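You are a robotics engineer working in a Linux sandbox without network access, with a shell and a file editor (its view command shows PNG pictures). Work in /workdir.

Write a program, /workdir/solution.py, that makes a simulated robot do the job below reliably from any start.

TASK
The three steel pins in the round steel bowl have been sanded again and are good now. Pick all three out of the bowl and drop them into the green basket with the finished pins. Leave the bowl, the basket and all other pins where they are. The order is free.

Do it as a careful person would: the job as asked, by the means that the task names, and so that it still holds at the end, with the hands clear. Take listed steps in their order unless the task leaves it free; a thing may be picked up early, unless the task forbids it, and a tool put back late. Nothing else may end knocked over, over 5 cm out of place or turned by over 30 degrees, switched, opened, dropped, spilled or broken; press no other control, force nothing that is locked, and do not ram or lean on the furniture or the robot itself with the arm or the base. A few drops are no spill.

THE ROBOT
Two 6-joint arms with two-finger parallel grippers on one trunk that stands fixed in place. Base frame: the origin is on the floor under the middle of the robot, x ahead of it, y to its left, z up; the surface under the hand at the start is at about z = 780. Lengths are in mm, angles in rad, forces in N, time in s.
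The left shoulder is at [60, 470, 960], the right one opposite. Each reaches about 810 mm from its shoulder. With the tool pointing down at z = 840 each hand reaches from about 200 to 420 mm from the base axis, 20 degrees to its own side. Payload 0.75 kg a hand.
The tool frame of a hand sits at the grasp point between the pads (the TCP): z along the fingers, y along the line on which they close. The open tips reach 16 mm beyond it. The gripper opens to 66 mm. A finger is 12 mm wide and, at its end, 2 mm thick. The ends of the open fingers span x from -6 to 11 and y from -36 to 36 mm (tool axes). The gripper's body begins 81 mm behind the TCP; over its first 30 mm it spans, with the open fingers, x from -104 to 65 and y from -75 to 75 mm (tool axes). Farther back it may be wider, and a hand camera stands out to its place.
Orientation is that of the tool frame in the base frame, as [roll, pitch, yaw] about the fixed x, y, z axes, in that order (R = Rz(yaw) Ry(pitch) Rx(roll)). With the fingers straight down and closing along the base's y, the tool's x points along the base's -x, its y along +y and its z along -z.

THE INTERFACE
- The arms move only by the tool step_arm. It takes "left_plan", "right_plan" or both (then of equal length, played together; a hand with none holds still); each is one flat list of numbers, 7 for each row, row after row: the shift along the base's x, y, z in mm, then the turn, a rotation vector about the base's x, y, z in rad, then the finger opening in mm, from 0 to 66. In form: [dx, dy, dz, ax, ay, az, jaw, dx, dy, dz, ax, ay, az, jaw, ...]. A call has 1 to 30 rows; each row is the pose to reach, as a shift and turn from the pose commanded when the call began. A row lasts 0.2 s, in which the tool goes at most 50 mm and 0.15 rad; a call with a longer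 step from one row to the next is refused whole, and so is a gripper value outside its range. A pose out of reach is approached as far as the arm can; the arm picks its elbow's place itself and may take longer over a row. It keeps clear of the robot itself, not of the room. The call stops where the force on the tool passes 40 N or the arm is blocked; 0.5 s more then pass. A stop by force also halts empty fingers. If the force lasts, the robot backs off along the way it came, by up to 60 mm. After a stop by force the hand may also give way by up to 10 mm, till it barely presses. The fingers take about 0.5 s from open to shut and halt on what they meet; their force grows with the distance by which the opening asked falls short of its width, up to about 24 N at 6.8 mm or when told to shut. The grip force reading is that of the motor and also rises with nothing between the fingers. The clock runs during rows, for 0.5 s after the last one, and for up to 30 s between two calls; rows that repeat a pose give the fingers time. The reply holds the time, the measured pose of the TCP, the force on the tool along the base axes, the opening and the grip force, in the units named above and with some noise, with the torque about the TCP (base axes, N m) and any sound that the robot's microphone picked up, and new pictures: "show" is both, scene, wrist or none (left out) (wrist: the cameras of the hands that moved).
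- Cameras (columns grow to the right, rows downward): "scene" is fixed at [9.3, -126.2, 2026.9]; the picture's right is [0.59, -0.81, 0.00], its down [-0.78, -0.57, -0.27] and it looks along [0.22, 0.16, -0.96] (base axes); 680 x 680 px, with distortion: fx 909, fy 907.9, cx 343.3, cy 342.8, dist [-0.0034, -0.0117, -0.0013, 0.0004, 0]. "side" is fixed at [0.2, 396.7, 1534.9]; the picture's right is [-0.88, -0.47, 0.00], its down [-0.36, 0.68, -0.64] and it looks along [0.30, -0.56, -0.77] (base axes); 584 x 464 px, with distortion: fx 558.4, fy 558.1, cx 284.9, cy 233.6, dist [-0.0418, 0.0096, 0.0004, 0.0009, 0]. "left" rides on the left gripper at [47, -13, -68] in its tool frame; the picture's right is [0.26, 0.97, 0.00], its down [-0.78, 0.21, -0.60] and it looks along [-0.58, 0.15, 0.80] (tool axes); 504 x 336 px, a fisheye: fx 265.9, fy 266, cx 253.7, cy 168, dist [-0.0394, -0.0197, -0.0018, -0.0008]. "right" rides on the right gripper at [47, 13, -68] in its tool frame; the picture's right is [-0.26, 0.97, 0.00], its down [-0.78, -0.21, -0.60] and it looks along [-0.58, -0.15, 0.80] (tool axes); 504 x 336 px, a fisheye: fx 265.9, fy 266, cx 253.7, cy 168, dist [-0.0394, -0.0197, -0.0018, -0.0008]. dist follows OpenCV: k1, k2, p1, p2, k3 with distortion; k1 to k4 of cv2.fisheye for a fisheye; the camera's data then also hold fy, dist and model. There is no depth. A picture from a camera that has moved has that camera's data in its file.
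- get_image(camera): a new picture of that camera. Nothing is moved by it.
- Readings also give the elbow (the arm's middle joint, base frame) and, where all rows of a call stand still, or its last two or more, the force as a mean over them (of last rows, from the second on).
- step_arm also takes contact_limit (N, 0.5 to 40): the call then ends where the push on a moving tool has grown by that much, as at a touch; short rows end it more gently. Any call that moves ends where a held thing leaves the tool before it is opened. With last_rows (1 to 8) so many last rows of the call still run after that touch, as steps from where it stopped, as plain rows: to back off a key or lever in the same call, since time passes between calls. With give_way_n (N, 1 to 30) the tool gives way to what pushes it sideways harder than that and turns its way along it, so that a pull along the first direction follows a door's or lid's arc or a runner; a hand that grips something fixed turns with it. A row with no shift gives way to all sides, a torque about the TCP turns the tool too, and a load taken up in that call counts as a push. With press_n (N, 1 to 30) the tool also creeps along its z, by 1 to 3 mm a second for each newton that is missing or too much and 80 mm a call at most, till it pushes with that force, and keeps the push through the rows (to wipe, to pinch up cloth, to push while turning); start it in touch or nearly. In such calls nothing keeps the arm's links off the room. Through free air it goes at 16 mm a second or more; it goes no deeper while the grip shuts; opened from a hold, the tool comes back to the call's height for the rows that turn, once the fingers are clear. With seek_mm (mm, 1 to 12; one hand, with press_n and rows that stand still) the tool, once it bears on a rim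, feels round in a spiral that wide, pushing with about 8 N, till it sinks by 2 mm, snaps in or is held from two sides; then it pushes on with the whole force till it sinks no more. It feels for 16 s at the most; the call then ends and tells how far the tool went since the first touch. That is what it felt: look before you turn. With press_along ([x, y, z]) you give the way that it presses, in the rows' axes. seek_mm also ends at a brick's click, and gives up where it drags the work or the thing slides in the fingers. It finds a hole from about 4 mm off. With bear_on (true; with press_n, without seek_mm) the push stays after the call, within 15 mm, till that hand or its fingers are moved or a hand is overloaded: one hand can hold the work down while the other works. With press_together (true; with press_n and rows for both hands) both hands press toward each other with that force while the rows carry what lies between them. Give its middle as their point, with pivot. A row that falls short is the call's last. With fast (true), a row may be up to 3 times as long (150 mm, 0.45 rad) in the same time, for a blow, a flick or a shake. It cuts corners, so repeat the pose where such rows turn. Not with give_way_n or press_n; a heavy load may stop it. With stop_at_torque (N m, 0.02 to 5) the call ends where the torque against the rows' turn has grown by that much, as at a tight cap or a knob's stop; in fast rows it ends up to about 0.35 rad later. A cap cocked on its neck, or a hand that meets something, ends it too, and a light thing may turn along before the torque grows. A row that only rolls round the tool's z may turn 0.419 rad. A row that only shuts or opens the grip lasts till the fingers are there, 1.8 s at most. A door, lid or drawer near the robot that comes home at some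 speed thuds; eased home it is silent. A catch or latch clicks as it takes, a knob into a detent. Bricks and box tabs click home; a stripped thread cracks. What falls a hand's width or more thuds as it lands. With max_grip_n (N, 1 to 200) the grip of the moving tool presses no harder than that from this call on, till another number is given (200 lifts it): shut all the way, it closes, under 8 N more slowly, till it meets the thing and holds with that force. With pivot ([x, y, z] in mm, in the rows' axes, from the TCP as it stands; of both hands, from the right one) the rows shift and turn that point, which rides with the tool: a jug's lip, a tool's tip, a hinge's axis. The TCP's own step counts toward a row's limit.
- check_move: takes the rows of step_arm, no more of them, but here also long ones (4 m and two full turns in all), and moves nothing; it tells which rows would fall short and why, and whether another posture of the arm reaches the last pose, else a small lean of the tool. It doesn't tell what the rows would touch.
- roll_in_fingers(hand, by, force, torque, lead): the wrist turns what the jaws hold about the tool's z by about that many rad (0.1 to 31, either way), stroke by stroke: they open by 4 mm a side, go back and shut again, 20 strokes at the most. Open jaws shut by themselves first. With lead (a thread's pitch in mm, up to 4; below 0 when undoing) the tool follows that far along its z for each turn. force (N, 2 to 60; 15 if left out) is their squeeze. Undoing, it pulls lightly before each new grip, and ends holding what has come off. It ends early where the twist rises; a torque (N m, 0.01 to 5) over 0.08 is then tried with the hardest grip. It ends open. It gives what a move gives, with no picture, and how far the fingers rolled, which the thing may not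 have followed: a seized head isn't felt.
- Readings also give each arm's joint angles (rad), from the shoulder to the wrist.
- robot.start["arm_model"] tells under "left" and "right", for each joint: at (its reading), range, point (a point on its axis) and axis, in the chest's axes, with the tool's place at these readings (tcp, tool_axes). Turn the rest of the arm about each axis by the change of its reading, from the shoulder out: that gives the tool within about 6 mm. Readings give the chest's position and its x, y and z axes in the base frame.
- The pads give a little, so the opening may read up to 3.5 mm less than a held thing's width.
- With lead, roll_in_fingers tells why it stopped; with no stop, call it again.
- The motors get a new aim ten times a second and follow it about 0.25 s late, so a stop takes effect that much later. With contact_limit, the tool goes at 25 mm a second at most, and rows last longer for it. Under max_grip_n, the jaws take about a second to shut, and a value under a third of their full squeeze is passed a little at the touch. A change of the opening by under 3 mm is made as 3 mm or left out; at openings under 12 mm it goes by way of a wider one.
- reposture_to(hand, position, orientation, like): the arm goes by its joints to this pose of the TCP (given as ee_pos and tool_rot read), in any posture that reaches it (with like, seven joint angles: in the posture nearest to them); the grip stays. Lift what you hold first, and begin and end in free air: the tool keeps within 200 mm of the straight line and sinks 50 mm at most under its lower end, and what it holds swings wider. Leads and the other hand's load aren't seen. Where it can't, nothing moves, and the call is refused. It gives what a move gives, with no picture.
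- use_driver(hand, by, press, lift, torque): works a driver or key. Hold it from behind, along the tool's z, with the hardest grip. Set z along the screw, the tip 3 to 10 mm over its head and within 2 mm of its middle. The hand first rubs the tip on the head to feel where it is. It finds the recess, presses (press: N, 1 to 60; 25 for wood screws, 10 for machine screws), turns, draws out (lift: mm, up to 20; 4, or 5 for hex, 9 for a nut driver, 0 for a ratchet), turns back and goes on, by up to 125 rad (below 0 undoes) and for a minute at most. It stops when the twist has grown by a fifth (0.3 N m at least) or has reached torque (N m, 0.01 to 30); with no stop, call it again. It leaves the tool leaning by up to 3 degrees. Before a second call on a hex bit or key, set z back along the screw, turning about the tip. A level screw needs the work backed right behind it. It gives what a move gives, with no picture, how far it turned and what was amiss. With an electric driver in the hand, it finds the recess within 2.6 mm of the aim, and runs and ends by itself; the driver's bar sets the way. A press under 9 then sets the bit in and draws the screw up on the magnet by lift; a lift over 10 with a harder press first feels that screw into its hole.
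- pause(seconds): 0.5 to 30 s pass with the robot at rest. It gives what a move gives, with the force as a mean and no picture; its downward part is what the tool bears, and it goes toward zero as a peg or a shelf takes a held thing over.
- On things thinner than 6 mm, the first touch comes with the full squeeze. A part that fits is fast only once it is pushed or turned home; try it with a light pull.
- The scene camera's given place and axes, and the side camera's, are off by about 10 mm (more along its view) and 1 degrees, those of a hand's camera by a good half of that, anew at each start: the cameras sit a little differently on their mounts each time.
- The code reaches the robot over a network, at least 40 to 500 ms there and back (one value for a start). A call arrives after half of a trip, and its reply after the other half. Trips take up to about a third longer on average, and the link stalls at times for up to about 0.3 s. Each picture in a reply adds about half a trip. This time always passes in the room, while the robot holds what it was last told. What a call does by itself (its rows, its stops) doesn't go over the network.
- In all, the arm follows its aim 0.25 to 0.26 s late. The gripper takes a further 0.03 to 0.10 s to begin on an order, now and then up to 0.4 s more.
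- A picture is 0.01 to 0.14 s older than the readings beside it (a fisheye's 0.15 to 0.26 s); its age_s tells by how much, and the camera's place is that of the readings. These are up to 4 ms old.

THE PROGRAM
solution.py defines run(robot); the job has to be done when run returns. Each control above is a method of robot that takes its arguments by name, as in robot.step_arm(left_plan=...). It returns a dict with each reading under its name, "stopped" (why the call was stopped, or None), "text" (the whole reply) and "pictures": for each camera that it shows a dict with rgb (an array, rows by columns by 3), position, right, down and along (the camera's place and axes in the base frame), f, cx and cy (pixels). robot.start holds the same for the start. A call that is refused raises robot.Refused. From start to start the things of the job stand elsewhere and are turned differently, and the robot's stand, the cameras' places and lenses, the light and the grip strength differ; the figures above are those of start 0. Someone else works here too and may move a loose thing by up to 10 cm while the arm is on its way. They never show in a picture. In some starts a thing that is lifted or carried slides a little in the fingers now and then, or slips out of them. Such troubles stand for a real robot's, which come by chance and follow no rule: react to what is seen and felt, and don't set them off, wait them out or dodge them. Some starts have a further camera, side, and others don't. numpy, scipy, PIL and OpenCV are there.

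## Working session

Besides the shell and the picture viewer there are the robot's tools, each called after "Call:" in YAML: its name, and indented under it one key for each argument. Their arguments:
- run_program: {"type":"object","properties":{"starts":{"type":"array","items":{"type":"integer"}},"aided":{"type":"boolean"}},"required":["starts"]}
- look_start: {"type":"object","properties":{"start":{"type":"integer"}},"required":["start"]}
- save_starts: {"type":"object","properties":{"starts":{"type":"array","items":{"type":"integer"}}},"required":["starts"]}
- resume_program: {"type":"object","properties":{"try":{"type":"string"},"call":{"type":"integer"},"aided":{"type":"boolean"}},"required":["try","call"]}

Start 0 reads:
t: 0.0
left_ee_pos: [332.3, 122.4, 1039.3]
left_tool_rot: [3.133, -0.009, 3.14]
left_contact_force: [-0.4, 1.1, -1.0]
left_torque: [-0.02, 0.03, -0.01]
left_opening: 66.0
left_grip_force: 0.1
left_joint angles: [0.906, 0.295, 0.0, 1.244, 0.002, 1.614, 0.904]
left_elbow: [149.2, 357.0, 1230.1]
right_ee_pos: [341.1, -242.4, 1071.6]
right_tool_rot: [-3.135, -0.007, -3.14]
right_contact_force: [0.2, 0.3, 0.3]
right_torque: [-0.03, 0.06, 0.01]
right_opening: 66.0
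right_grip_force: 0.0
right_joint angles: [0.681, 0.014, 0.0, 1.515, 0.0, 1.621, 0.679]
right_elbow: [110.0, -430.0, 1259.0]
chest position: [0.1, -0.0, 959.9]
chest axes: [[1.0, 0.0, 0.0], [0.0, 1.0, 0.0], [0.0, 0.0, 1.0]]
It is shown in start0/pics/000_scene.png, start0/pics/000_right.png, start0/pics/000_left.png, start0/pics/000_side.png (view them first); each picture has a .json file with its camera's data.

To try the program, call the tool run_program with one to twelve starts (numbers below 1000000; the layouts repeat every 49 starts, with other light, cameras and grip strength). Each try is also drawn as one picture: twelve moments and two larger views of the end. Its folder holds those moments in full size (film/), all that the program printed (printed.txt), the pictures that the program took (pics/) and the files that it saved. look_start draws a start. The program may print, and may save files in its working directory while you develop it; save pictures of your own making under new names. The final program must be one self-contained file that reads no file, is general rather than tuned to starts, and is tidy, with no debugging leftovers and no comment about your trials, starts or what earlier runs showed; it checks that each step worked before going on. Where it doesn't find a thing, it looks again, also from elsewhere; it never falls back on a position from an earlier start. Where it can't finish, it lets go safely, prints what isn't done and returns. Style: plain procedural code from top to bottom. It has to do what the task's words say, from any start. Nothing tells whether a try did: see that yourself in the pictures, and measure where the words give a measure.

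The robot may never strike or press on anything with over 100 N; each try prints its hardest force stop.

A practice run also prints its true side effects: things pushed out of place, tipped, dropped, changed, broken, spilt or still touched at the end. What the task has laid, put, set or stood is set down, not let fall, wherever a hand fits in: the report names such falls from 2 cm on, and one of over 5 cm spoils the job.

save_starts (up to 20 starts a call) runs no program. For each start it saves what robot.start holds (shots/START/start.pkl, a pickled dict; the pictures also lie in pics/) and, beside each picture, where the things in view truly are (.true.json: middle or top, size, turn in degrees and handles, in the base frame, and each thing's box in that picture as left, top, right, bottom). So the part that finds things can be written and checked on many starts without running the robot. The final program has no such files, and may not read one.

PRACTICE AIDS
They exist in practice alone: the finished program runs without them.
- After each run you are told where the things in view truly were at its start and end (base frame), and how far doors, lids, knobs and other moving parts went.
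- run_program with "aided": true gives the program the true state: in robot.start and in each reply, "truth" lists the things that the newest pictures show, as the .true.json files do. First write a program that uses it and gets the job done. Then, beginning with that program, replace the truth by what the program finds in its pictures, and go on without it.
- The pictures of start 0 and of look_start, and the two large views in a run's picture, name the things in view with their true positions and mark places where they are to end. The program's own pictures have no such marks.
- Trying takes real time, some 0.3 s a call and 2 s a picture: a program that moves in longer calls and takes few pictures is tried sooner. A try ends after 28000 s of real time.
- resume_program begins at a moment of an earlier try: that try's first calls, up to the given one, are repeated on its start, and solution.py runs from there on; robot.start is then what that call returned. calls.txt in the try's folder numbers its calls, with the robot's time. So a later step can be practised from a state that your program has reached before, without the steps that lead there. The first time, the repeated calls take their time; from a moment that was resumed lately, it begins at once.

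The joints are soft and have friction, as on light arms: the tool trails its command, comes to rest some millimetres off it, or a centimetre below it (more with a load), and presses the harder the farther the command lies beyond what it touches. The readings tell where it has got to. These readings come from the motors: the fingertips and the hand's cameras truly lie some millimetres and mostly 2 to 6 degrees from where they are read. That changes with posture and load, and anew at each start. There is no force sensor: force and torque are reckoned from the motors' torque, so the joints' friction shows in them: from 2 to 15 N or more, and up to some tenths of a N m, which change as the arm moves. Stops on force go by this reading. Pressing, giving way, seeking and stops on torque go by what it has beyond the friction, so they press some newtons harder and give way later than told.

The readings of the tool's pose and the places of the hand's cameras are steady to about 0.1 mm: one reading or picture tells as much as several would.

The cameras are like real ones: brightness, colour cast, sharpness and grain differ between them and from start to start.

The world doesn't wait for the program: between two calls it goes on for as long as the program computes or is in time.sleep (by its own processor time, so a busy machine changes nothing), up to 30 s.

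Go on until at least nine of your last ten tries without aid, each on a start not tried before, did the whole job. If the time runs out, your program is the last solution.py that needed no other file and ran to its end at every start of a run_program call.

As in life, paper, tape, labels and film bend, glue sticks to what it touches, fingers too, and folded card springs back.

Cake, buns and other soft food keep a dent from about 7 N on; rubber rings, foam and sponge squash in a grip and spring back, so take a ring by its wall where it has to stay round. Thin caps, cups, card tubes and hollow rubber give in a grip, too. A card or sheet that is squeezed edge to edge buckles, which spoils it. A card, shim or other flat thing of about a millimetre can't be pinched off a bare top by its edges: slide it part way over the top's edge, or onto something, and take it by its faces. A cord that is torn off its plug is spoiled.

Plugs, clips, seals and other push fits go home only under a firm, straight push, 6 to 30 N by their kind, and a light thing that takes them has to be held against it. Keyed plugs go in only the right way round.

```bash
cd /workdir; ls -laR . | head -50; cat start0/pics/*.json; nproc; python3 -c "import cv2, numpy, scipy; print(cv2.__version__, numpy.__version__, scipy.__version__)"; pip list 2>/dev/null
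```

```text
.:
total 16
drwxr-xr-x  4 agent agent 4096 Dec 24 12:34 .
drwxr-xr-x 22 root  root  4096 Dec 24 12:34 ..
drwxr-xr-x  2 agent agent 4096 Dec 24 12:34 pics
drwxr-xr-x  3 agent agent 4096 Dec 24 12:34 start0

./pics:
total 8
drwxr-xr-x 2 agent agent 4096 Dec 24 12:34 .
drwxr-xr-x 4 agent agent 4096 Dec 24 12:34 ..

./start0:
total 12
drwxr-xr-x 3 agent agent 4096 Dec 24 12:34 .
drwxr-xr-x 4 agent agent 4096 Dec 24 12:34 ..
drwxr-xr-x 2 agent agent 4096 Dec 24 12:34 pics

./start0/pics:
total 1600
drwxr-xr-x 2 agent agent   4096 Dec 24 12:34 .
drwxr-xr-x 3 agent agent   4096 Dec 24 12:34 ..
-rw-r--r-- 1 agent agent    274 Jan  1  1970 000_left.json
-rw-r--r-- 1 agent agent 298328 Jan  1  1970 000_left.png
-rw-r--r-- 1 agent agent    278 Jan  1  1970 000_right.json
-rw-r--r-- 1 agent agent 268806 Jan  1  1970 000_right.png
-rw-r--r-- 1 agent agent    274 Jan  1  1970 000_scene.json
-rw-r--r-- 1 agent agent 652440 Jan  1  1970 000_scene.png
-rw-r--r-- 1 agent agent    273 Jan  1  1970 000_side.json
-rw-r--r-- 1 agent agent 387575 Jan  1  1970 000_side.png
{"position": [285.6, 109.4, 1109.2], "right": [-0.2568, 0.9664, 0.011], "down": [0.7809, 0.2007, 0.5916], "along": [0.5695, 0.1604, -0.8063], "f": 265.9, "cx": 253.7, "cy": 168.0, "fy": 266.0, "dist": [-0.0394, -0.0197, -0.0018, -0.0008], "model": "fisheye", "age_s": 0.198}{"position": [294.9, -229.4, 1140.2], "right": [0.2528, 0.9675, -0.0081], "down": [0.7807, -0.1991, 0.5924], "along": [0.5715, -0.1561, -0.8056], "f": 265.9, "cx": 253.7, "cy": 168.0, "fy": 266.0, "dist": [-0.0394, -0.0197, -0.0018, -0.0008], "model": "fisheye", "age_s": 0.164}{"position": [9.3, -126.2, 2026.9], "right": [0.5901, -0.8074, 0.0], "down": [-0.7765, -0.5675, -0.274], "along": [0.2212, 0.1617, -0.9617], "f": 909.0, "cx": 343.3, "cy":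 342.8, "fy": 907.9, "dist": [-0.0034, -0.0117, -0.0013, 0.0004, 0], "model": "radial", "age_s": 0.018}{"position": [0.2, 396.7, 1534.9], "right": [-0.8822, -0.4708, 0.0], "down": [-0.3617, 0.6778, -0.6401], "along": [0.3014, -0.5647, -0.7683], "f": 558.4, "cx": 284.9, "cy": 233.6, "fy": 558.1, "dist": [-0.0418, 0.0096, 0.0004, 0.0009, 0], "model": "radial", "age_s": 0.035}2
4.12.0 2.3.5 1.16.1
```

View /workdir/start0/pics/000_scene.png

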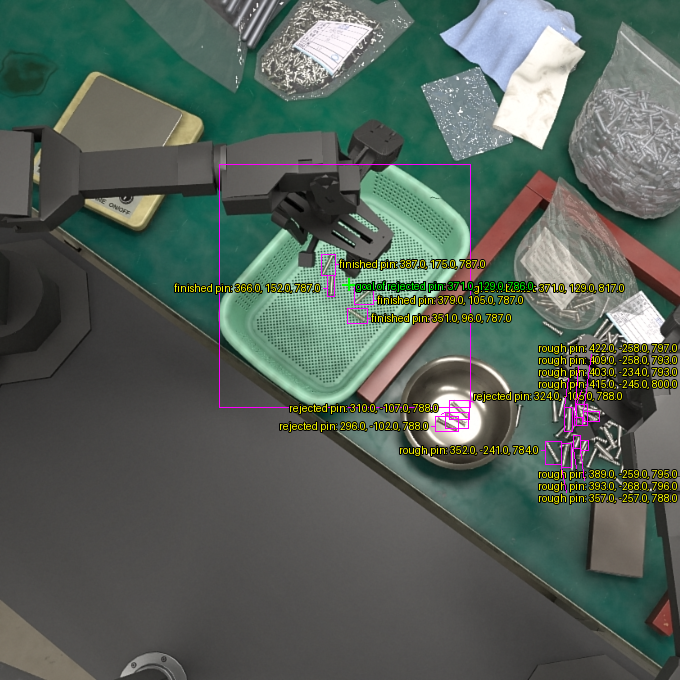

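View /workdir/start0/pics/000_right.png

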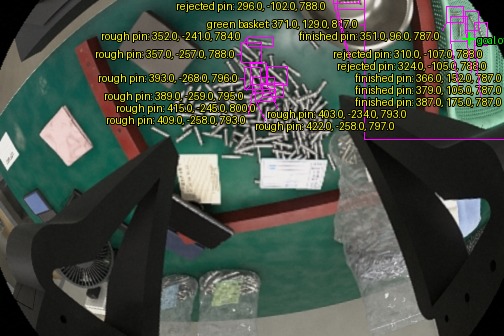

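View /workdir/start0/pics/000_left.png

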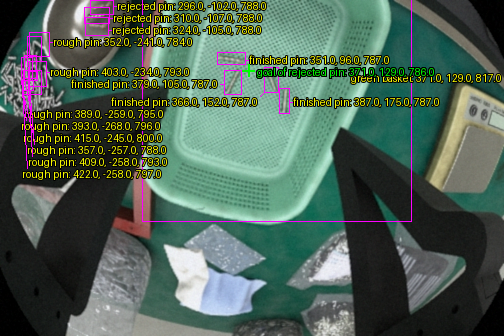

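View /workdir/start0/pics/000_side.png

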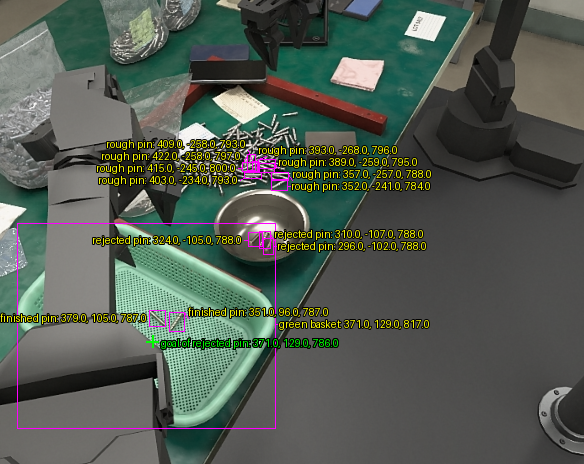

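Call:
save_starts:
  starts: [0,1,2,3,4,5,6,7,8,9,10,11,12,13,14,15,16,17,18,19]

```text
shots/0: start.pkl, pics/000_scene.true.json, pics/000_right.true.json, pics/000_left.true.json, pics/000_side.true.json
shots/1: start.pkl, pics/000_scene.true.json, pics/000_right.true.json, pics/000_left.true.json, pics/000_side.true.json
shots/2: start.pkl, pics/000_scene.true.json, pics/000_right.true.json, pics/000_left.true.json, pics/000_side.true.json
shots/3: start.pkl, pics/000_scene.true.json, pics/000_right.true.json, pics/000_left.true.json, pics/000_side.true.json
shots/4: start.pkl, pics/000_scene.true.json, pics/000_right.true.json, pics/000_left.true.json, pics/000_side.true.json
shots/5: start.pkl, pics/000_scene.true.json, pics/000_right.true.json, pics/000_left.true.json, pics/000_side.true.json
shots/6: start.pkl, pics/000_scene.true.json, pics/000_right.true.json, pics/000_left.true.json, pics/000_side.true.json
shots/7: start.pkl, pics/000_scene.true.json, pics/000_right.true.json, pics/000_left.true.json, pics/000_side.true.json
shots/8: start.pkl, pics/000_scene.true.json, pics/000_right.true.json, pics/000_left.true.json, pics/000_side.true.json
shots/9: start.pkl, pics/000_scene.true.json, pics/000_right.true.json, pics/000_left.true.json, pics/000_side.true.json
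shots/10: start.pkl, pics/000_scene.true.json, pics/000_right.true.json, pics/000_left.true.json, pics/000_side.true.json
shots/11: start.pkl, pics/000_scene.true.json, pics/000_right.true.json, pics/000_left.true.json, pics/000_side.true.json
shots/12: start.pkl, pics/000_scene.true.json, pics/000_right.true.json, pics/000_left.true.json, pics/000_side.true.json
shots/13: start.pkl, pics/000_scene.true.json, pics/000_right.true.json, pics/000_left.true.json, pics/000_side.true.json
shots/14: start.pkl, pics/000_scene.true.json, pics/000_right.true.json, pics/000_left.true.json, pics/000_side.true.json
shots/15: start.pkl, pics/000_scene.true.json, pics/000_right.true.json, pics/000_left.true.json, pics/000_side.true.json
shots/16: start.pkl, pics/000_scene.true.json, pics/000_right.true.json, pics/000_left.true.json, pics/000_side.true.json
shots/17: start.pkl, pics/000_scene.true.json, pics/000_right.true.json, pics/000_left.true.json, pics/000_side.true.json
shots/18: start.pkl, pics/000_scene.true.json, pics/000_right.true.json, pics/000_left.true.json, pics/000_side.true.json
shots/19: start.pkl, pics/000_scene.true.json, pics/000_right.true.json, pics/000_left.true.json, pics/000_side.true.json
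```

```bash
cd /workdir; ls shots/0 shots/0/pics; cat shots/0/pics/000_scene.true.json; python3 -c "
import pickle
s=pickle.load(open('shots/0/start.pkl','rb'))
for k,v in s.items():
    if k=='pictures':
        for c,p in v.items(): print(c,{a:(b if a!='rgb' else b.shape) for a,b in p.items()})
    else: print(k,':',v)
"
```

```text
shots/0:
pics
start.pkl

shots/0/pics:
000_left.json
000_left.png
000_left.true.json
000_right.json
000_right.png
000_right.true.json
000_scene.json
000_scene.png
000_scene.true.json
000_side.json
000_side.png
000_side.true.json
{"time_s": 0.0, "things": [{"name": "rejected pin", "centre": [296.0, -102.0, 788.0], "size": [32.0, 11.0, 11.0], "yaw": -82.0, "tilt": 4, "foot_top_z": [782.0, 795.0], "box": [435, 416, 458, 431]}, {"name": "green basket", "centre": [371.0, 129.0, 817.0], "size": [229.0, 355.0, 74.0], "yaw": 87.0, "tilt": 0, "foot_top_z": [780.0, 854.0], "box": [219, 164, 470, 407]}, {"name": "rejected pin", "centre": [310.0, -107.0, 788.0], "size": [32.0, 11.0, 11.0], "yaw": 95.0, "tilt": 4, "foot_top_z": [782.0, 795.0], "box": [445, 412, 468, 428]}, {"name": "rejected pin", "centre": [324.0, -105.0, 788.0], "size": [32.0, 11.0, 11.0], "yaw": -96.0, "tilt": 4, "foot_top_z": [782.0, 795.0], "box": [449, 400, 469, 419]}, {"name": "finished pin", "centre": [351.0, 96.0, 787.0], "size": [32.0, 11.0, 11.0], "yaw": 91.0, "tilt": 4, "foot_top_z": [781.0, 794.0], "box": [347, 308, 367, 323]}, {"name": "finished pin", "centre": [366.0, 152.0, 787.0], "size": [32.0, 11.0, 11.0], "yaw": 34.0, "tilt": 4, "foot_top_z": [781.0, 794.0], "box": [327, 275, 334, 296]}, {"name": "finished pin", "centre": [379.0, 105.0, 787.0], "size": [32.0, 11.0, 11.0], "yaw": 167.0, "tilt": 4, "foot_top_z": [781.0, 794.0], "box": [354, 287, 373, 304]}, {"name":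 "finished pin", "centre": [387.0, 175.0, 787.0], "size": [32.0, 11.0, 11.0], "yaw": -169.0, "tilt": 4, "foot_top_z": [781.0, 794.0], "box": [321, 254, 335, 275]}, {"name": "rough pin", "centre": [389.0, -259.0, 795.0], "size": [32.0, 11.0, 11.0], "yaw": -165.0, "tilt": 95, "foot_top_z": [785.0, 804.0], "box": [573, 435, 580, 448]}, {"name": "rough pin", "centre": [393.0, -268.0, 796.0], "size": [32.0, 11.0, 11.0], "yaw": -170.0, "tilt": 23, "foot_top_z": [787.0, 805.0], "box": [580, 440, 588, 450]}, {"name": "rough pin", "centre": [415.0, -245.0, 800.0], "size": [32.0, 11.0, 11.0], "yaw": -138.0, "tilt": 30, "foot_top_z": [788.0, 811.0], "box": [576, 404, 587, 425]}, {"name": "rough pin", "centre": [357.0, -257.0, 788.0], "size": [32.0, 11.0, 11.0], "yaw": -153.0, "tilt": 23, "foot_top_z": [776.0, 799.0], "box": [561, 443, 571, 467]}, {"name": "rough pin", "centre": [403.0, -234.0, 793.0], "size": [32.0, 11.0, 11.0], "yaw": 30.0, "tilt": 39, "foot_top_z": [784.0, 801.0], "box": [564, 407, 572, 431]}, {"name": "rough pin", "centre": [409.0, -258.0, 793.0], "size": [32.0, 11.0, 11.0], "yaw": -72.0, "tilt": 18, "foot_top_z": [783.0, 803.0], "box": [574, 417, 582, 425]}, {"name": "rough pin", "centre": [422.0, -258.0, 797.0], "size": [32.0, 11.0, 11.0], "yaw": -93.0, "tilt": 48, "foot_top_z": [783.0, 812.0], "box": [583, 411, 599, 421]}, {"name": "rough pin", "centre": [352.0, -241.0, 784.0], "size": [32.0, 11.0, 11.0], "yaw": 62.0, "tilt": 4, "foot_top_z": [778.0, 791.0], "box": [545, 441, 561, 464]}]}stopped : None
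text : t: 0.0
left_ee_pos: [332.3, 122.4, 1039.3]
left_tool_rot: [3.133, -0.009, 3.14]
left_contact_force: [-0.4, 1.1, -1.0]
left_torque: [-0.02, 0.03, -0.01]
left_opening: 66.0
left_grip_force: 0.1
left_joint angles: [0.906, 0.295, 0.0, 1.244, 0.002, 1.614, 0.904]
left_elbow: [149.2, 357.0, 1230.1]
right_ee_pos: [341.1, -242.4, 1071.6]
right_tool_rot: [-3.135, -0.007, -3.14]
right_contact_force: [0.2, 0.3, 0.3]
right_torque: [-0.03, 0.06, 0.01]
right_opening: 66.0
right_grip_force: 0.0
right_joint angles: [0.681, 0.014, 0.0, 1.515, 0.0, 1.621, 0.679]
right_elbow: [110.0, -430.0, 1259.0]
chest position: [0.1, -0.0, 959.9]
chest axes: [[1.0, 0.0, 0.0], [0.0, 1.0, 0.0], [0.0, 0.0, 1.0]]
t : 0.0
left_ee_pos : [332.3, 122.4, 1039.3]
left_tool_rot : [3.133, -0.009, 3.14]
left_contact_force : [-0.4, 1.1, -1.0]
left_torque : [-0.02, 0.03, -0.01]
left_opening : 66.0
left_grip_force : 0.1
left_joint angles : [0.906, 0.295, 0.0, 1.244, 0.002, 1.614, 0.904]
left_elbow : [149.2, 357.0, 1230.1]
right_ee_pos : [341.1, -242.4, 1071.6]
right_tool_rot : [-3.135, -0.007, -3.14]
right_contact_force : [0.2, 0.3, 0.3]
right_torque : [-0.03, 0.06, 0.01]
right_opening : 66.0
right_grip_force : 0.0
right_joint angles : [0.681, 0.014, 0.0, 1.515, 0.0, 1.621, 0.679]
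right_elbow : [110.0, -430.0, 1259.0]
chest position : [0.1, -0.0, 959.9]
chest axes : [[1.0, 0.0, 0.0], [0.0, 1.0, 0.0], [0.0, 0.0, 1.0]]
scene {'position': array([   9.3, -126.2, 2026.9]), 'right': array([ 0.5901, -0.8074,  0.    ]), 'down': array([-0.7765, -0.5675, -0.274 ]), 'along': array([ 0.2212,  0.1617, -0.9617]), 'f': 909.0, 'cx': 343.3, 'cy': 342.8, 'fy': 907.9, 'dist': array([-0.0034, -0.0117, -0.0013,  0.0004,  0.    ]), 'model': 'radial', 'age_s': 0.018, 'rgb': (680, 680, 3)}
right {'position': array([ 294.9, -229.4, 1140.2]), 'right': array([ 0.2528,  0.9675, -0.0081]), 'down': array([ 0.7807, -0.1991,  0.5924]), 'along': array([ 0.5715, -0.1561, -0.8056]), 'f': 265.9, 'cx': 253.7, 'cy': 168.0, 'fy': 266.0, 'dist': array([-0.0394, -0.0197, -0.0018, -0.0008]), 'model': 'fisheye', 'age_s': 0.164, 'rgb': (336, 504, 3)}
left {'position': array([ 285.6,  109.4, 1109.2]), 'right': array([-0.2568,  0.9664,  0.011 ]), 'down': array([0.7809, 0.2007, 0.5916]), 'along': array([ 0.5695,  0.1604, -0.8063]), 'f': 265.9, 'cx': 253.7, 'cy': 168.0, 'fy': 266.0, 'dist': array([-0.0394, -0.0197, -0.0018, -0.0008]), 'model': 'fisheye', 'age_s': 0.198, 'rgb': (336, 504, 3)}
side {'position': array([2.0000e-01, 3.9670e+02, 1.5349e+03]), 'right': array([-0.8822, -0.4708,  0.    ]), 'down': array([-0.3617,  0.6778, -0.6401]), 'along': array([ 0.3014, -0.5647, -0.7683]), 'f': 558.4, 'cx': 284.9, 'cy': 233.6, 'fy': 558.1, 'dist': array([-0.0418,  0.0096,  0.0004,  0.0009,  0.    ]), 'model': 'radial', 'age_s': 0.035, 'rgb': (464, 584, 3)}
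arm_model : {'left': {'at': [0.90565, 0.29514, 0.0, 1.24442, 0.00175, 1.61513, 0.90356], 'range': [[-3.05433, 3.05433], [-1.81514, 1.22173], [0.0, 0.0], [0.03491, 3.10669], [-3.05433, 3.05433], [-1.8326, 2.19911], [-3.05433, 3.05433]], 'point': [[60.0, 470.0, -48.0], [60.0, 470.0, 0.0], [60.0, 470.0, 0.0], [149.0, 356.5, 269.7], [272.4, 199.2, 275.9], [334.1, 120.6, 279.1], [333.1, 121.6, 174.3]], 'axis': [[0.0, 0.0, -1.0], [0.7868, 0.6172, 0.0], [0.0, 0.0, 0.0], [0.7868, 0.6172, 0.0], [-0.6169, 0.7864, -0.0312], [0.7868, 0.6172, -0.0017], [0.0094, -0.0093, 0.9999]], 'slides': [False, False, False, False, False, False, False], 'tcp': [332.3, 122.4, 79.3], 'tool_axes': [[-1.0, 0.0012, 0.0086], [0.0013, 1.0, 0.0093], [-0.0086, 0.0093, -0.9999]]}, 'right': {'at': [0.68033, 0.01449, 0.0, 1.51564, 0.00017, 1.62141, 0.67841], 'range': [[-3.05433, 3.05433], [-1.81514, 1.22173], [0.0, 0.0], [0.03491, 3.10669], [-3.05433, 3.05433], [-1.8326, 2.19911], [-3.05433, 3.05433]], 'point': [[60.0, -470.0, -48.1], [60.0, -470.0, 0.0], [60.0, -470.0, 0.0], [109.7, -429.8, 299.1], [265.0, -304.1, 307.2], [342.7, -241.3, 311.3], [341.9, -241.9, 206.6]], 'axis': [[0.0, 0.0, 1.0], [-0.629, 0.7774, 0.0], [0.0, 0.0, 0.0], [-0.629, 0.7774, 0.0], [0.7767, 0.6285, 0.0407], [-0.629, 0.7774, 0.0001], [-0.0078, -0.0061, -1.0]], 'slides': [False, False, False, False, False, False, False], 'tcp': [341.2, -242.5, 111.6], 'tool_axes': [[-1.0, -0.0012, 0.007], [-0.0012, 1.0, -0.0061], [-0.007, -0.0061, -1.0]]}}
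```

```bash
cd /workdir; mkdir -p tools view; cat > tools/mont.py <<'E'
import pickle, numpy as np, cv2, json, sys
def load(i): return pickle.load(open(f'/workdir/shots/{i}/start.pkl','rb'))
def truth(i,cam='scene'): return json.load(open(f'/workdir/shots/{i}/pics/000_{cam}.true.json'))['things']
def grid(ims,cols):
    h=max(i.shape[0] for i in ims); w=max(i.shape[1] for i in ims)
    rows=(len(ims)+cols-1)//cols
    out=np.zeros((rows*h,cols*w,3),np.uint8)
    for k,im in enumerate(ims):
        r,c=divmod(k,cols); out[r*h:r*h+im.shape[0],c*w:c*w+im.shape[1]]=im
    return out
def save(name,rgb): cv2.imwrite(name,rgb[...,::-1])
E
python3 - <<'E'
import sys; sys.path.insert(0,'tools')
from mont import *
for g in range(2):
    ims=[]
    for i in range(g*9,g*9+9):
        s=load(i); im=cv2.resize(s['pictures']['scene']['rgb'],(560,560),interpolation=cv2.INTER_AREA).copy()
        cv2.putText(im,str(i),(5,25),0,0.9,(255,255,0),2); ims.append(im)
    save(f'view/scenes{g}.png',grid(ims,3))
for i in range(20):
    s=load(i); t=truth(i)
    print(i,list(s['pictures']),s['left_ee_pos'],s['right_ee_pos'],s['chest position'] if 'chest position' in s else [k for k in s], np.round(s['pictures']['scene']['position']), s['pictures']['scene']['rgb'].shape)
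    for o in t:
        if o['name'] in('rejected pin','green basket') or 'bowl' in o['name']: print('    ',o['name'],o['centre'],o['size'],o['yaw'],o['tilt'],o['foot_top_z'])
E
```

```text
0 ['scene', 'right', 'left', 'side'] [332.3, 122.4, 1039.3] [341.1, -242.4, 1071.6] [0.1, -0.0, 959.9] [   9. -126. 2027.] (680, 680, 3)
     rejected pin [296.0, -102.0, 788.0] [32.0, 11.0, 11.0] -82.0 4 [782.0, 795.0]
     green basket [371.0, 129.0, 817.0] [229.0, 355.0, 74.0] 87.0 0 [780.0, 854.0]
     rejected pin [310.0, -107.0, 788.0] [32.0, 11.0, 11.0] 95.0 4 [782.0, 795.0]
     rejected pin [324.0, -105.0, 788.0] [32.0, 11.0, 11.0] -96.0 4 [782.0, 795.0]
1 ['scene', 'right', 'left', 'side'] [266.0, 115.3, 1083.1] [273.2, -96.8, 1085.5] [0.0, 0.1, 960.2] [ 304.   32. 1763.] (680, 680, 3)
     rejected pin [346.0, -52.0, 788.0] [32.0, 11.0, 11.0] -82.0 4 [782.0, 795.0]
     green basket [479.0, 239.0, 817.0] [229.0, 355.0, 74.0] 4.0 0 [780.0, 854.0]
     rejected pin [360.0, -57.0, 788.0] [32.0, 11.0, 11.0] 95.0 4 [782.0, 795.0]
     rejected pin [374.0, -55.0, 788.0] [32.0, 11.0, 11.0] -96.0 4 [782.0, 795.0]
     steel bowl [360.0, -55.0, 809.0] [158.0, 154.0, 58.0] -90.0 0 [780.0, 838.0]
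2 ['scene', 'right', 'left', 'side'] [267.3, 111.6, 1067.5] [267.9, -110.6, 1073.2] [-0.1, -0.1, 959.9] [ 352.  106. 1777.] (680, 680, 3)
     rejected pin [346.0, -52.0, 788.0] [32.0, 11.0, 11.0] -82.0 4 [782.0, 795.0]
     green basket [552.0, 164.0, 817.0] [229.0, 355.0, 74.0] -90.0 0 [780.0, 854.0]
     rejected pin [360.0, -57.0, 788.0] [32.0, 11.0, 11.0] 95.0 4 [782.0, 795.0]
     rejected pin [374.0, -55.0, 788.0] [32.0, 11.0, 11.0] -96.0 4 [782.0, 795.0]
     steel bowl [360.0, -55.0, 809.0] [158.0, 154.0, 58.0] -90.0 0 [780.0, 838.0]
3 ['scene', 'right', 'left', 'side'] [314.9, 162.4, 1040.0] [332.7, -121.5, 1040.0] [0.1, 0.1, 959.9] [ 617.   92. 1765.] (680, 680, 3)
     rejected pin [296.0, -52.0, 788.0] [32.0, 11.0, 11.0] -82.0 4 [782.0, 795.0]
     green basket [508.0, 218.0, 817.0] [229.0, 355.0, 74.0] -85.0 0 [780.0, 854.0]
     rejected pin [310.0, -57.0, 788.0] [32.0, 11.0, 11.0] 95.0 4 [782.0, 795.0]
     rejected pin [324.0, -55.0, 788.0] [32.0, 11.0, 11.0] -96.0 4 [782.0, 795.0]
     steel bowl [310.0, -55.0, 809.0] [158.0, 154.0, 58.0] -90.0 0 [780.0, 838.0]
4 ['scene', 'right', 'left', 'side'] [347.7, 67.5, 1038.3] [427.4, -412.5, 1093.1] [0.0, 0.0, 960.1] [ 577. -205. 1720.] (680, 680, 3)
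     rejected pin [296.0, -152.0, 788.0] [32.0, 11.0, 11.0] -82.0 4 [782.0, 795.0]
     green basket [420.0, 71.0, 817.0] [229.0, 355.0, 74.0] -94.0 0 [780.0, 854.0]
     rejected pin [310.0, -157.0, 788.0] [32.0, 11.0, 11.0] 95.0 4 [782.0, 795.0]
     rejected pin [324.0, -155.0, 788.0] [32.0, 11.0, 11.0] -96.0 4 [782.0, 795.0]
5 ['scene', 'right', 'left', 'side'] [347.8, 67.9, 1038.6] [318.8, -153.2, 1040.4] [-0.1, -0.2, 960.0] [ 528.  170. 1717.] (680, 680, 3)
     rejected pin [296.0, -102.0, 788.0] [32.0, 11.0, 11.0] -82.0 4 [782.0, 795.0]
     green basket [462.0, 121.0, 817.0] [229.0, 355.0, 74.0] 90.0 0 [780.0, 854.0]
     rejected pin [310.0, -107.0, 788.0] [32.0, 11.0, 11.0] 95.0 4 [782.0, 795.0]
     rejected pin [324.0, -105.0, 788.0] [32.0, 11.0, 11.0] -96.0 4 [782.0, 795.0]
     steel bowl [310.0, -105.0, 809.0] [158.0, 154.0, 58.0] -90.0 0 [780.0, 838.0]
6 ['scene', 'right', 'left', 'side'] [289.9, 15.5, 1064.0] [296.2, -194.0, 1098.6] [0.0, 0.0, 960.1] [ 544.   16. 1750.] (680, 680, 3)
     rejected pin [296.0, -152.0, 788.0] [32.0, 11.0, 11.0] -82.0 4 [782.0, 795.0]
     green basket [481.0, 90.0, 817.0] [229.0, 355.0, 74.0] 77.0 0 [780.0, 854.0]
     rejected pin [310.0, -157.0, 788.0] [32.0, 11.0, 11.0] 95.0 4 [782.0, 795.0]
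     rejected pin [324.0, -155.0, 788.0] [32.0, 11.0, 11.0] -96.0 4 [782.0, 795.0]
     steel bowl [310.0, -155.0, 809.0] [158.0, 154.0, 58.0] -90.0 0 [780.0, 838.0]
7 ['scene', 'right', 'left', 'side'] [331.3, 125.3, 1039.1] [318.6, -154.1, 1040.9] [0.4, 0.0, 960.0] [ 243.  134. 1748.] (680, 680, 3)
     rejected pin [346.0, -102.0, 788.0] [32.0, 11.0, 11.0] -82.0 4 [782.0, 795.0]
     green basket [408.0, 231.0, 817.0] [229.0, 355.0, 74.0] -98.0 0 [780.0, 854.0]
     rejected pin [360.0, -107.0, 788.0] [32.0, 11.0, 11.0] 95.0 4 [782.0, 795.0]
     rejected pin [374.0, -105.0, 788.0] [32.0, 11.0, 11.0] -96.0 4 [782.0, 795.0]
     steel bowl [360.0, -105.0, 809.0] [158.0, 154.0, 58.0] -90.0 0 [780.0, 838.0]
8 ['scene', 'right', 'left', 'side'] [339.5, 102.2, 1039.1] [307.0, -176.7, 1068.6] [-0.2, 0.2, 960.1] [ 383.  202. 1716.] (680, 680, 3)
     rejected pin [296.0, -102.0, 788.0] [32.0, 11.0, 11.0] -82.0 4 [782.0, 795.0]
     green basket [393.0, 179.0, 817.0] [229.0, 355.0, 74.0] 92.0 0 [780.0, 854.0]
     rejected pin [310.0, -107.0, 788.0] [32.0, 11.0, 11.0] 95.0 4 [782.0, 795.0]
     rejected pin [324.0, -105.0, 788.0] [32.0, 11.0, 11.0] -96.0 4 [782.0, 795.0]
     steel bowl [310.0, -105.0, 809.0] [158.0, 154.0, 58.0] -90.0 0 [780.0, 838.0]
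9 ['scene', 'right', 'left', 'side'] [338.4, 106.0, 1039.2] [354.7, -221.1, 1041.1] [-0.2, -0.1, 960.0] [ 490.  252. 1720.] (680, 680, 3)
     rejected pin [346.0, -102.0, 788.0] [32.0, 11.0, 11.0] -82.0 4 [782.0, 795.0]
     green basket [527.0, 161.0, 817.0] [229.0, 355.0, 74.0] 91.0 0 [780.0, 854.0]
     rejected pin [360.0, -107.0, 788.0] [32.0, 11.0, 11.0] 95.0 4 [782.0, 795.0]
     rejected pin [374.0, -105.0, 788.0] [32.0, 11.0, 11.0] -96.0 4 [782.0, 795.0]
     steel bowl [360.0, -105.0, 809.0] [158.0, 154.0, 58.0] -90.0 0 [780.0, 838.0]
10 ['scene', 'right', 'left', 'side'] [343.4, 87.7, 1039.4] [264.4, -118.7, 1079.2] [0.2, -0.2, 959.9] [ 473.  130. 1769.] (680, 680, 3)
     rejected pin [346.0, -102.0, 788.0] [32.0, 11.0, 11.0] -82.0 4 [782.0, 795.0]
     green basket [537.0, 125.0, 817.0] [229.0, 355.0, 74.0] 86.0 0 [780.0, 854.0]
     rejected pin [360.0, -107.0, 788.0] [32.0, 11.0, 11.0] 95.0 4 [782.0, 795.0]
     rejected pin [374.0, -105.0, 788.0] [32.0, 11.0, 11.0] -96.0 4 [782.0, 795.0]
     steel bowl [360.0, -105.0, 809.0] [158.0, 154.0, 58.0] -90.0 0 [780.0, 838.0]
11 ['scene', 'right', 'left', 'side'] [266.0, 115.9, 1070.2] [272.2, -101.2, 1101.2] [0.0, -0.0, 959.9] [ 552.  157. 1771.] (680, 680, 3)
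     rejected pin [296.0, -52.0, 788.0] [32.0, 11.0, 11.0] -82.0 4 [782.0, 795.0]
     green basket [504.0, 172.0, 817.0] [229.0, 355.0, 74.0] -97.0 0 [780.0, 854.0]
     rejected pin [310.0, -57.0, 788.0] [32.0, 11.0, 11.0] 95.0 4 [782.0, 795.0]
     rejected pin [324.0, -55.0, 788.0] [32.0, 11.0, 11.0] -96.0 4 [782.0, 795.0]
     steel bowl [310.0, -55.0, 809.0] [158.0, 154.0, 58.0] -90.0 0 [780.0, 838.0]
12 ['scene', 'right', 'left', 'side'] [337.3, 107.3, 1039.1] [369.2, -197.1, 1040.3] [0.1, 0.1, 960.0] [ 349.  231. 1744.] (680, 680, 3)
     rejected pin [296.0, -102.0, 788.0] [32.0, 11.0, 11.0] -82.0 4 [782.0, 795.0]
     green basket [495.0, 142.0, 817.0] [229.0, 355.0, 74.0] 86.0 0 [780.0, 854.0]
     rejected pin [310.0, -107.0, 788.0] [32.0, 11.0, 11.0] 95.0 4 [782.0, 795.0]
     rejected pin [324.0, -105.0, 788.0] [32.0, 11.0, 11.0] -96.0 4 [782.0, 795.0]
13 ['scene', 'right', 'left', 'side'] [284.3, 60.9, 1092.6] [279.7, -217.2, 1154.3] [-0.1, -0.0, 960.0] [ 404.  115. 1744.] (680, 680, 3)
     rejected pin [296.0, -152.0, 788.0] [32.0, 11.0, 11.0] -82.0 4 [782.0, 795.0]
     green basket [480.0, 74.0, 817.0] [229.0, 355.0, 74.0] 93.0 0 [780.0, 854.0]
     rejected pin [310.0, -157.0, 788.0] [32.0, 11.0, 11.0] 95.0 4 [782.0, 795.0]
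     rejected pin [324.0, -155.0, 788.0] [32.0, 11.0, 11.0] -96.0 4 [782.0, 795.0]
     steel bowl [310.0, -155.0, 809.0] [158.0, 154.0, 58.0] -90.0 0 [780.0, 838.0]
14 ['scene', 'right', 'left', 'side'] [330.9, 126.7, 1039.7] [331.5, -123.5, 1039.6] [-0.0, 0.2, 960.1] [ 488.   50. 1787.] (680, 680, 3)
     rejected pin [296.0, -52.0, 788.0] [32.0, 11.0, 11.0] -82.0 4 [782.0, 795.0]
     green basket [497.0, 191.0, 817.0] [229.0, 355.0, 74.0] 79.0 0 [780.0, 854.0]
     rejected pin [310.0, -57.0, 788.0] [32.0, 11.0, 11.0] 95.0 4 [782.0, 795.0]
     rejected pin [324.0, -55.0, 788.0] [32.0, 11.0, 11.0] -96.0 4 [782.0, 795.0]
     steel bowl [310.0, -55.0, 809.0] [158.0, 154.0, 58.0] -90.0 0 [780.0, 838.0]
15 ['scene', 'right', 'left', 'side'] [278.5, 82.6, 1094.9] [357.4, -216.3, 1040.9] [-0.1, 0.2, 959.9] [ 426.   18. 1740.] (680, 680, 3)
     rejected pin [296.0, -102.0, 788.0] [32.0, 11.0, 11.0] -82.0 4 [782.0, 795.0]
     green basket [407.0, 213.0, 817.0] [229.0, 355.0, 74.0] 3.0 0 [780.0, 854.0]
     rejected pin [310.0, -107.0, 788.0] [32.0, 11.0, 11.0] 95.0 4 [782.0, 795.0]
     rejected pin [324.0, -105.0, 788.0] [32.0, 11.0, 11.0] -96.0 4 [782.0, 795.0]
16 ['scene', 'right', 'left', 'side'] [334.5, 117.3, 1039.8] [420.5, -273.6, 1040.3] [0.1, -0.1, 960.0] [ 581. -107. 1740.] (680, 680, 3)
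     rejected pin [346.0, -102.0, 788.0] [32.0, 11.0, 11.0] -82.0 4 [782.0, 795.0]
     green basket [547.0, 135.0, 817.0] [229.0, 355.0, 74.0] -92.0 0 [780.0, 854.0]
     rejected pin [360.0, -107.0, 788.0] [32.0, 11.0, 11.0] 95.0 4 [782.0, 795.0]
     rejected pin [374.0, -105.0, 788.0] [32.0, 11.0, 11.0] -96.0 4 [782.0, 795.0]
17 ['scene', 'right', 'left', 'side'] [289.4, 26.5, 1061.3] [306.4, -178.3, 1111.6] [0.1, -0.1, 960.1] [ 334.   23. 1738.] (680, 680, 3)
     rejected pin [296.0, -152.0, 788.0] [32.0, 11.0, 11.0] -82.0 4 [782.0, 795.0]
     green basket [407.0, 165.0, 817.0] [229.0, 355.0, 74.0] -3.0 0 [780.0, 854.0]
     rejected pin [310.0, -157.0, 788.0] [32.0, 11.0, 11.0] 95.0 4 [782.0, 795.0]
     rejected pin [324.0, -155.0, 788.0] [32.0, 11.0, 11.0] -96.0 4 [782.0, 795.0]
     steel bowl [310.0, -155.0, 809.0] [158.0, 154.0, 58.0] -90.0 0 [780.0, 838.0]
18 ['scene', 'right', 'left', 'side'] [276.6, 88.7, 1068.2] [364.8, -204.9, 1039.6] [0.1, -0.2, 960.0] [ 310.   49. 1757.] (680, 680, 3)
     rejected pin [296.0, -102.0, 788.0] [32.0, 11.0, 11.0] -82.0 4 [782.0, 795.0]
     green basket [358.0, 193.0, 817.0] [229.0, 355.0, 74.0] 15.0 0 [780.0, 854.0]
     rejected pin [310.0, -107.0, 788.0] [32.0, 11.0, 11.0] 95.0 4 [782.0, 795.0]
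     rejected pin [324.0, -105.0, 788.0] [32.0, 11.0, 11.0] -96.0 4 [782.0, 795.0]
19 ['scene', 'right', 'left', 'side'] [310.4, 171.1, 1087.2] [274.7, -92.9, 1101.1] [0.0, -0.0, 960.0] [ 515.  332. 1723.] (680, 680, 3)
     rejected pin [296.0, -52.0, 788.0] [32.0, 11.0, 11.0] -82.0 4 [782.0, 795.0]
     green basket [472.0, 169.0, 817.0] [229.0, 355.0, 74.0] 85.0 0 [780.0, 854.0]
     rejected pin [310.0, -57.0, 788.0] [32.0, 11.0, 11.0] 95.0 4 [782.0, 795.0]
     rejected pin [324.0, -55.0, 788.0] [32.0, 11.0, 11.0] -96.0 4 [782.0, 795.0]
     steel bowl [310.0, -55.0, 809.0] [158.0, 154.0, 58.0] -90.0 0 [780.0, 838.0]
```

View /workdir/view/scenes0.png

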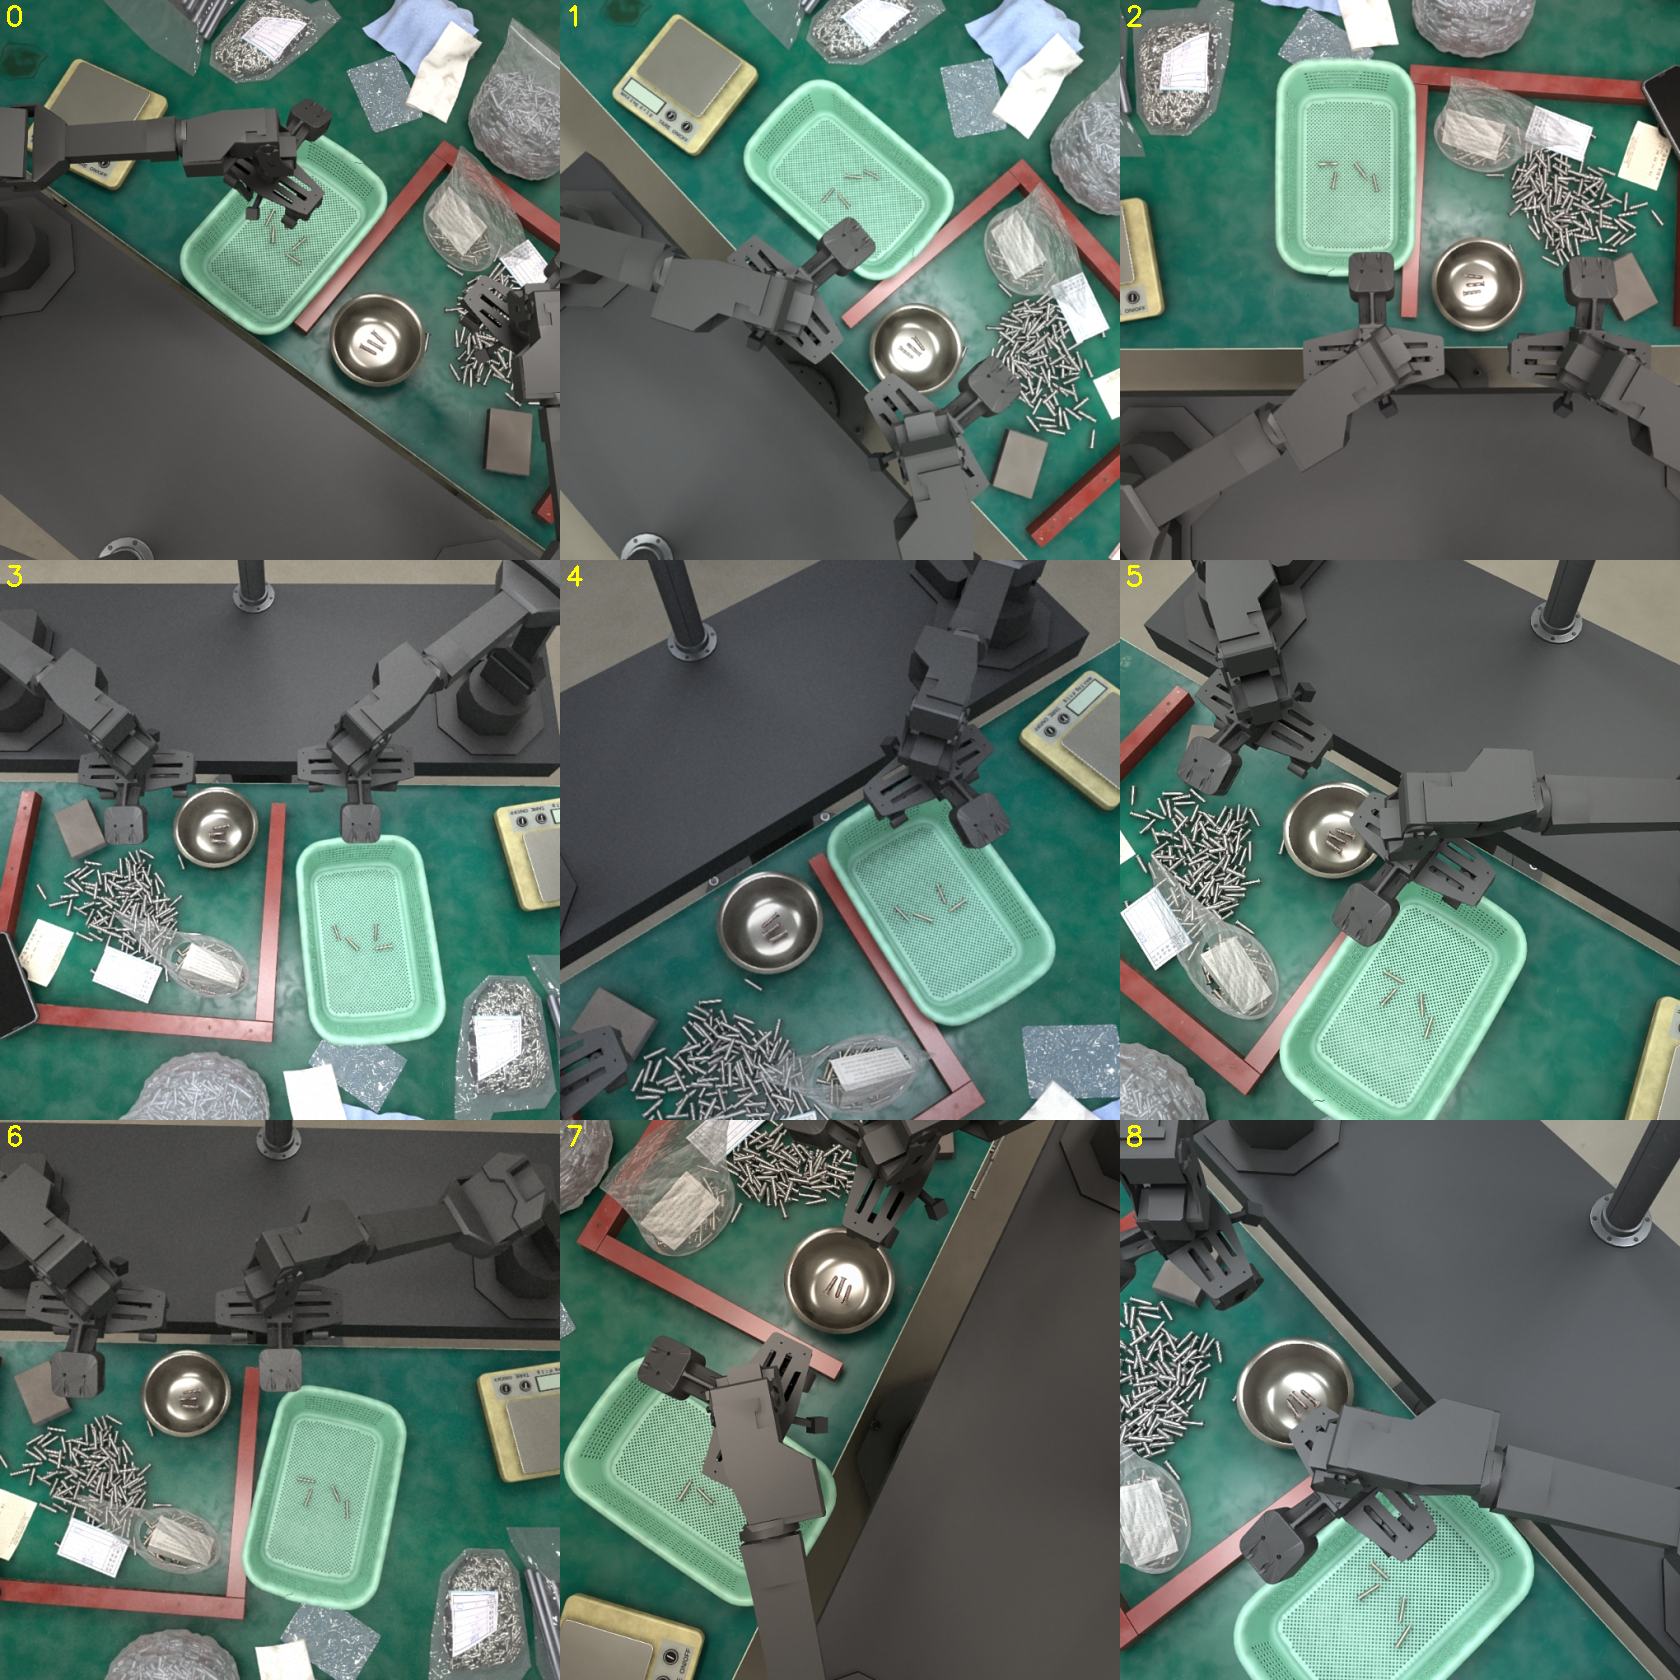

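```bash
cd /workdir; python3 - <<'E'
import sys; sys.path.insert(0,'tools')
from mont import *
ims=[]
for i in range(20):
    s=load(i); t=truth(i)
    b=[o['box'] for o in t if o['name']=='rejected pin']
    c=np.mean([[ (x[0]+x[2])/2,(x[1]+x[3])/2] for x in b],0).astype(int)
    im=cv2.copyMakeBorder(s['pictures']['scene']['rgb'],100,100,100,100,0)
    im=im[c[1]+20:c[1]+180,c[0]+20:c[0]+180]
    im=cv2.resize(im,None,fx=2,fy=2,interpolation=cv2.INTER_CUBIC)
    cv2.putText(im,str(i),(5,25),0,0.9,(255,255,0),2); ims.append(im)
save('view/bowls.png',grid(ims,5))
ims=[]
for i in [1,2,3,5,6,10]:
    s=load(i)
    for c in ('left','right'):
        ims.append(s['pictures'][c]['rgb'])
save('view/wrists.png',grid(ims,3))
E
```

```text
(no output)
```

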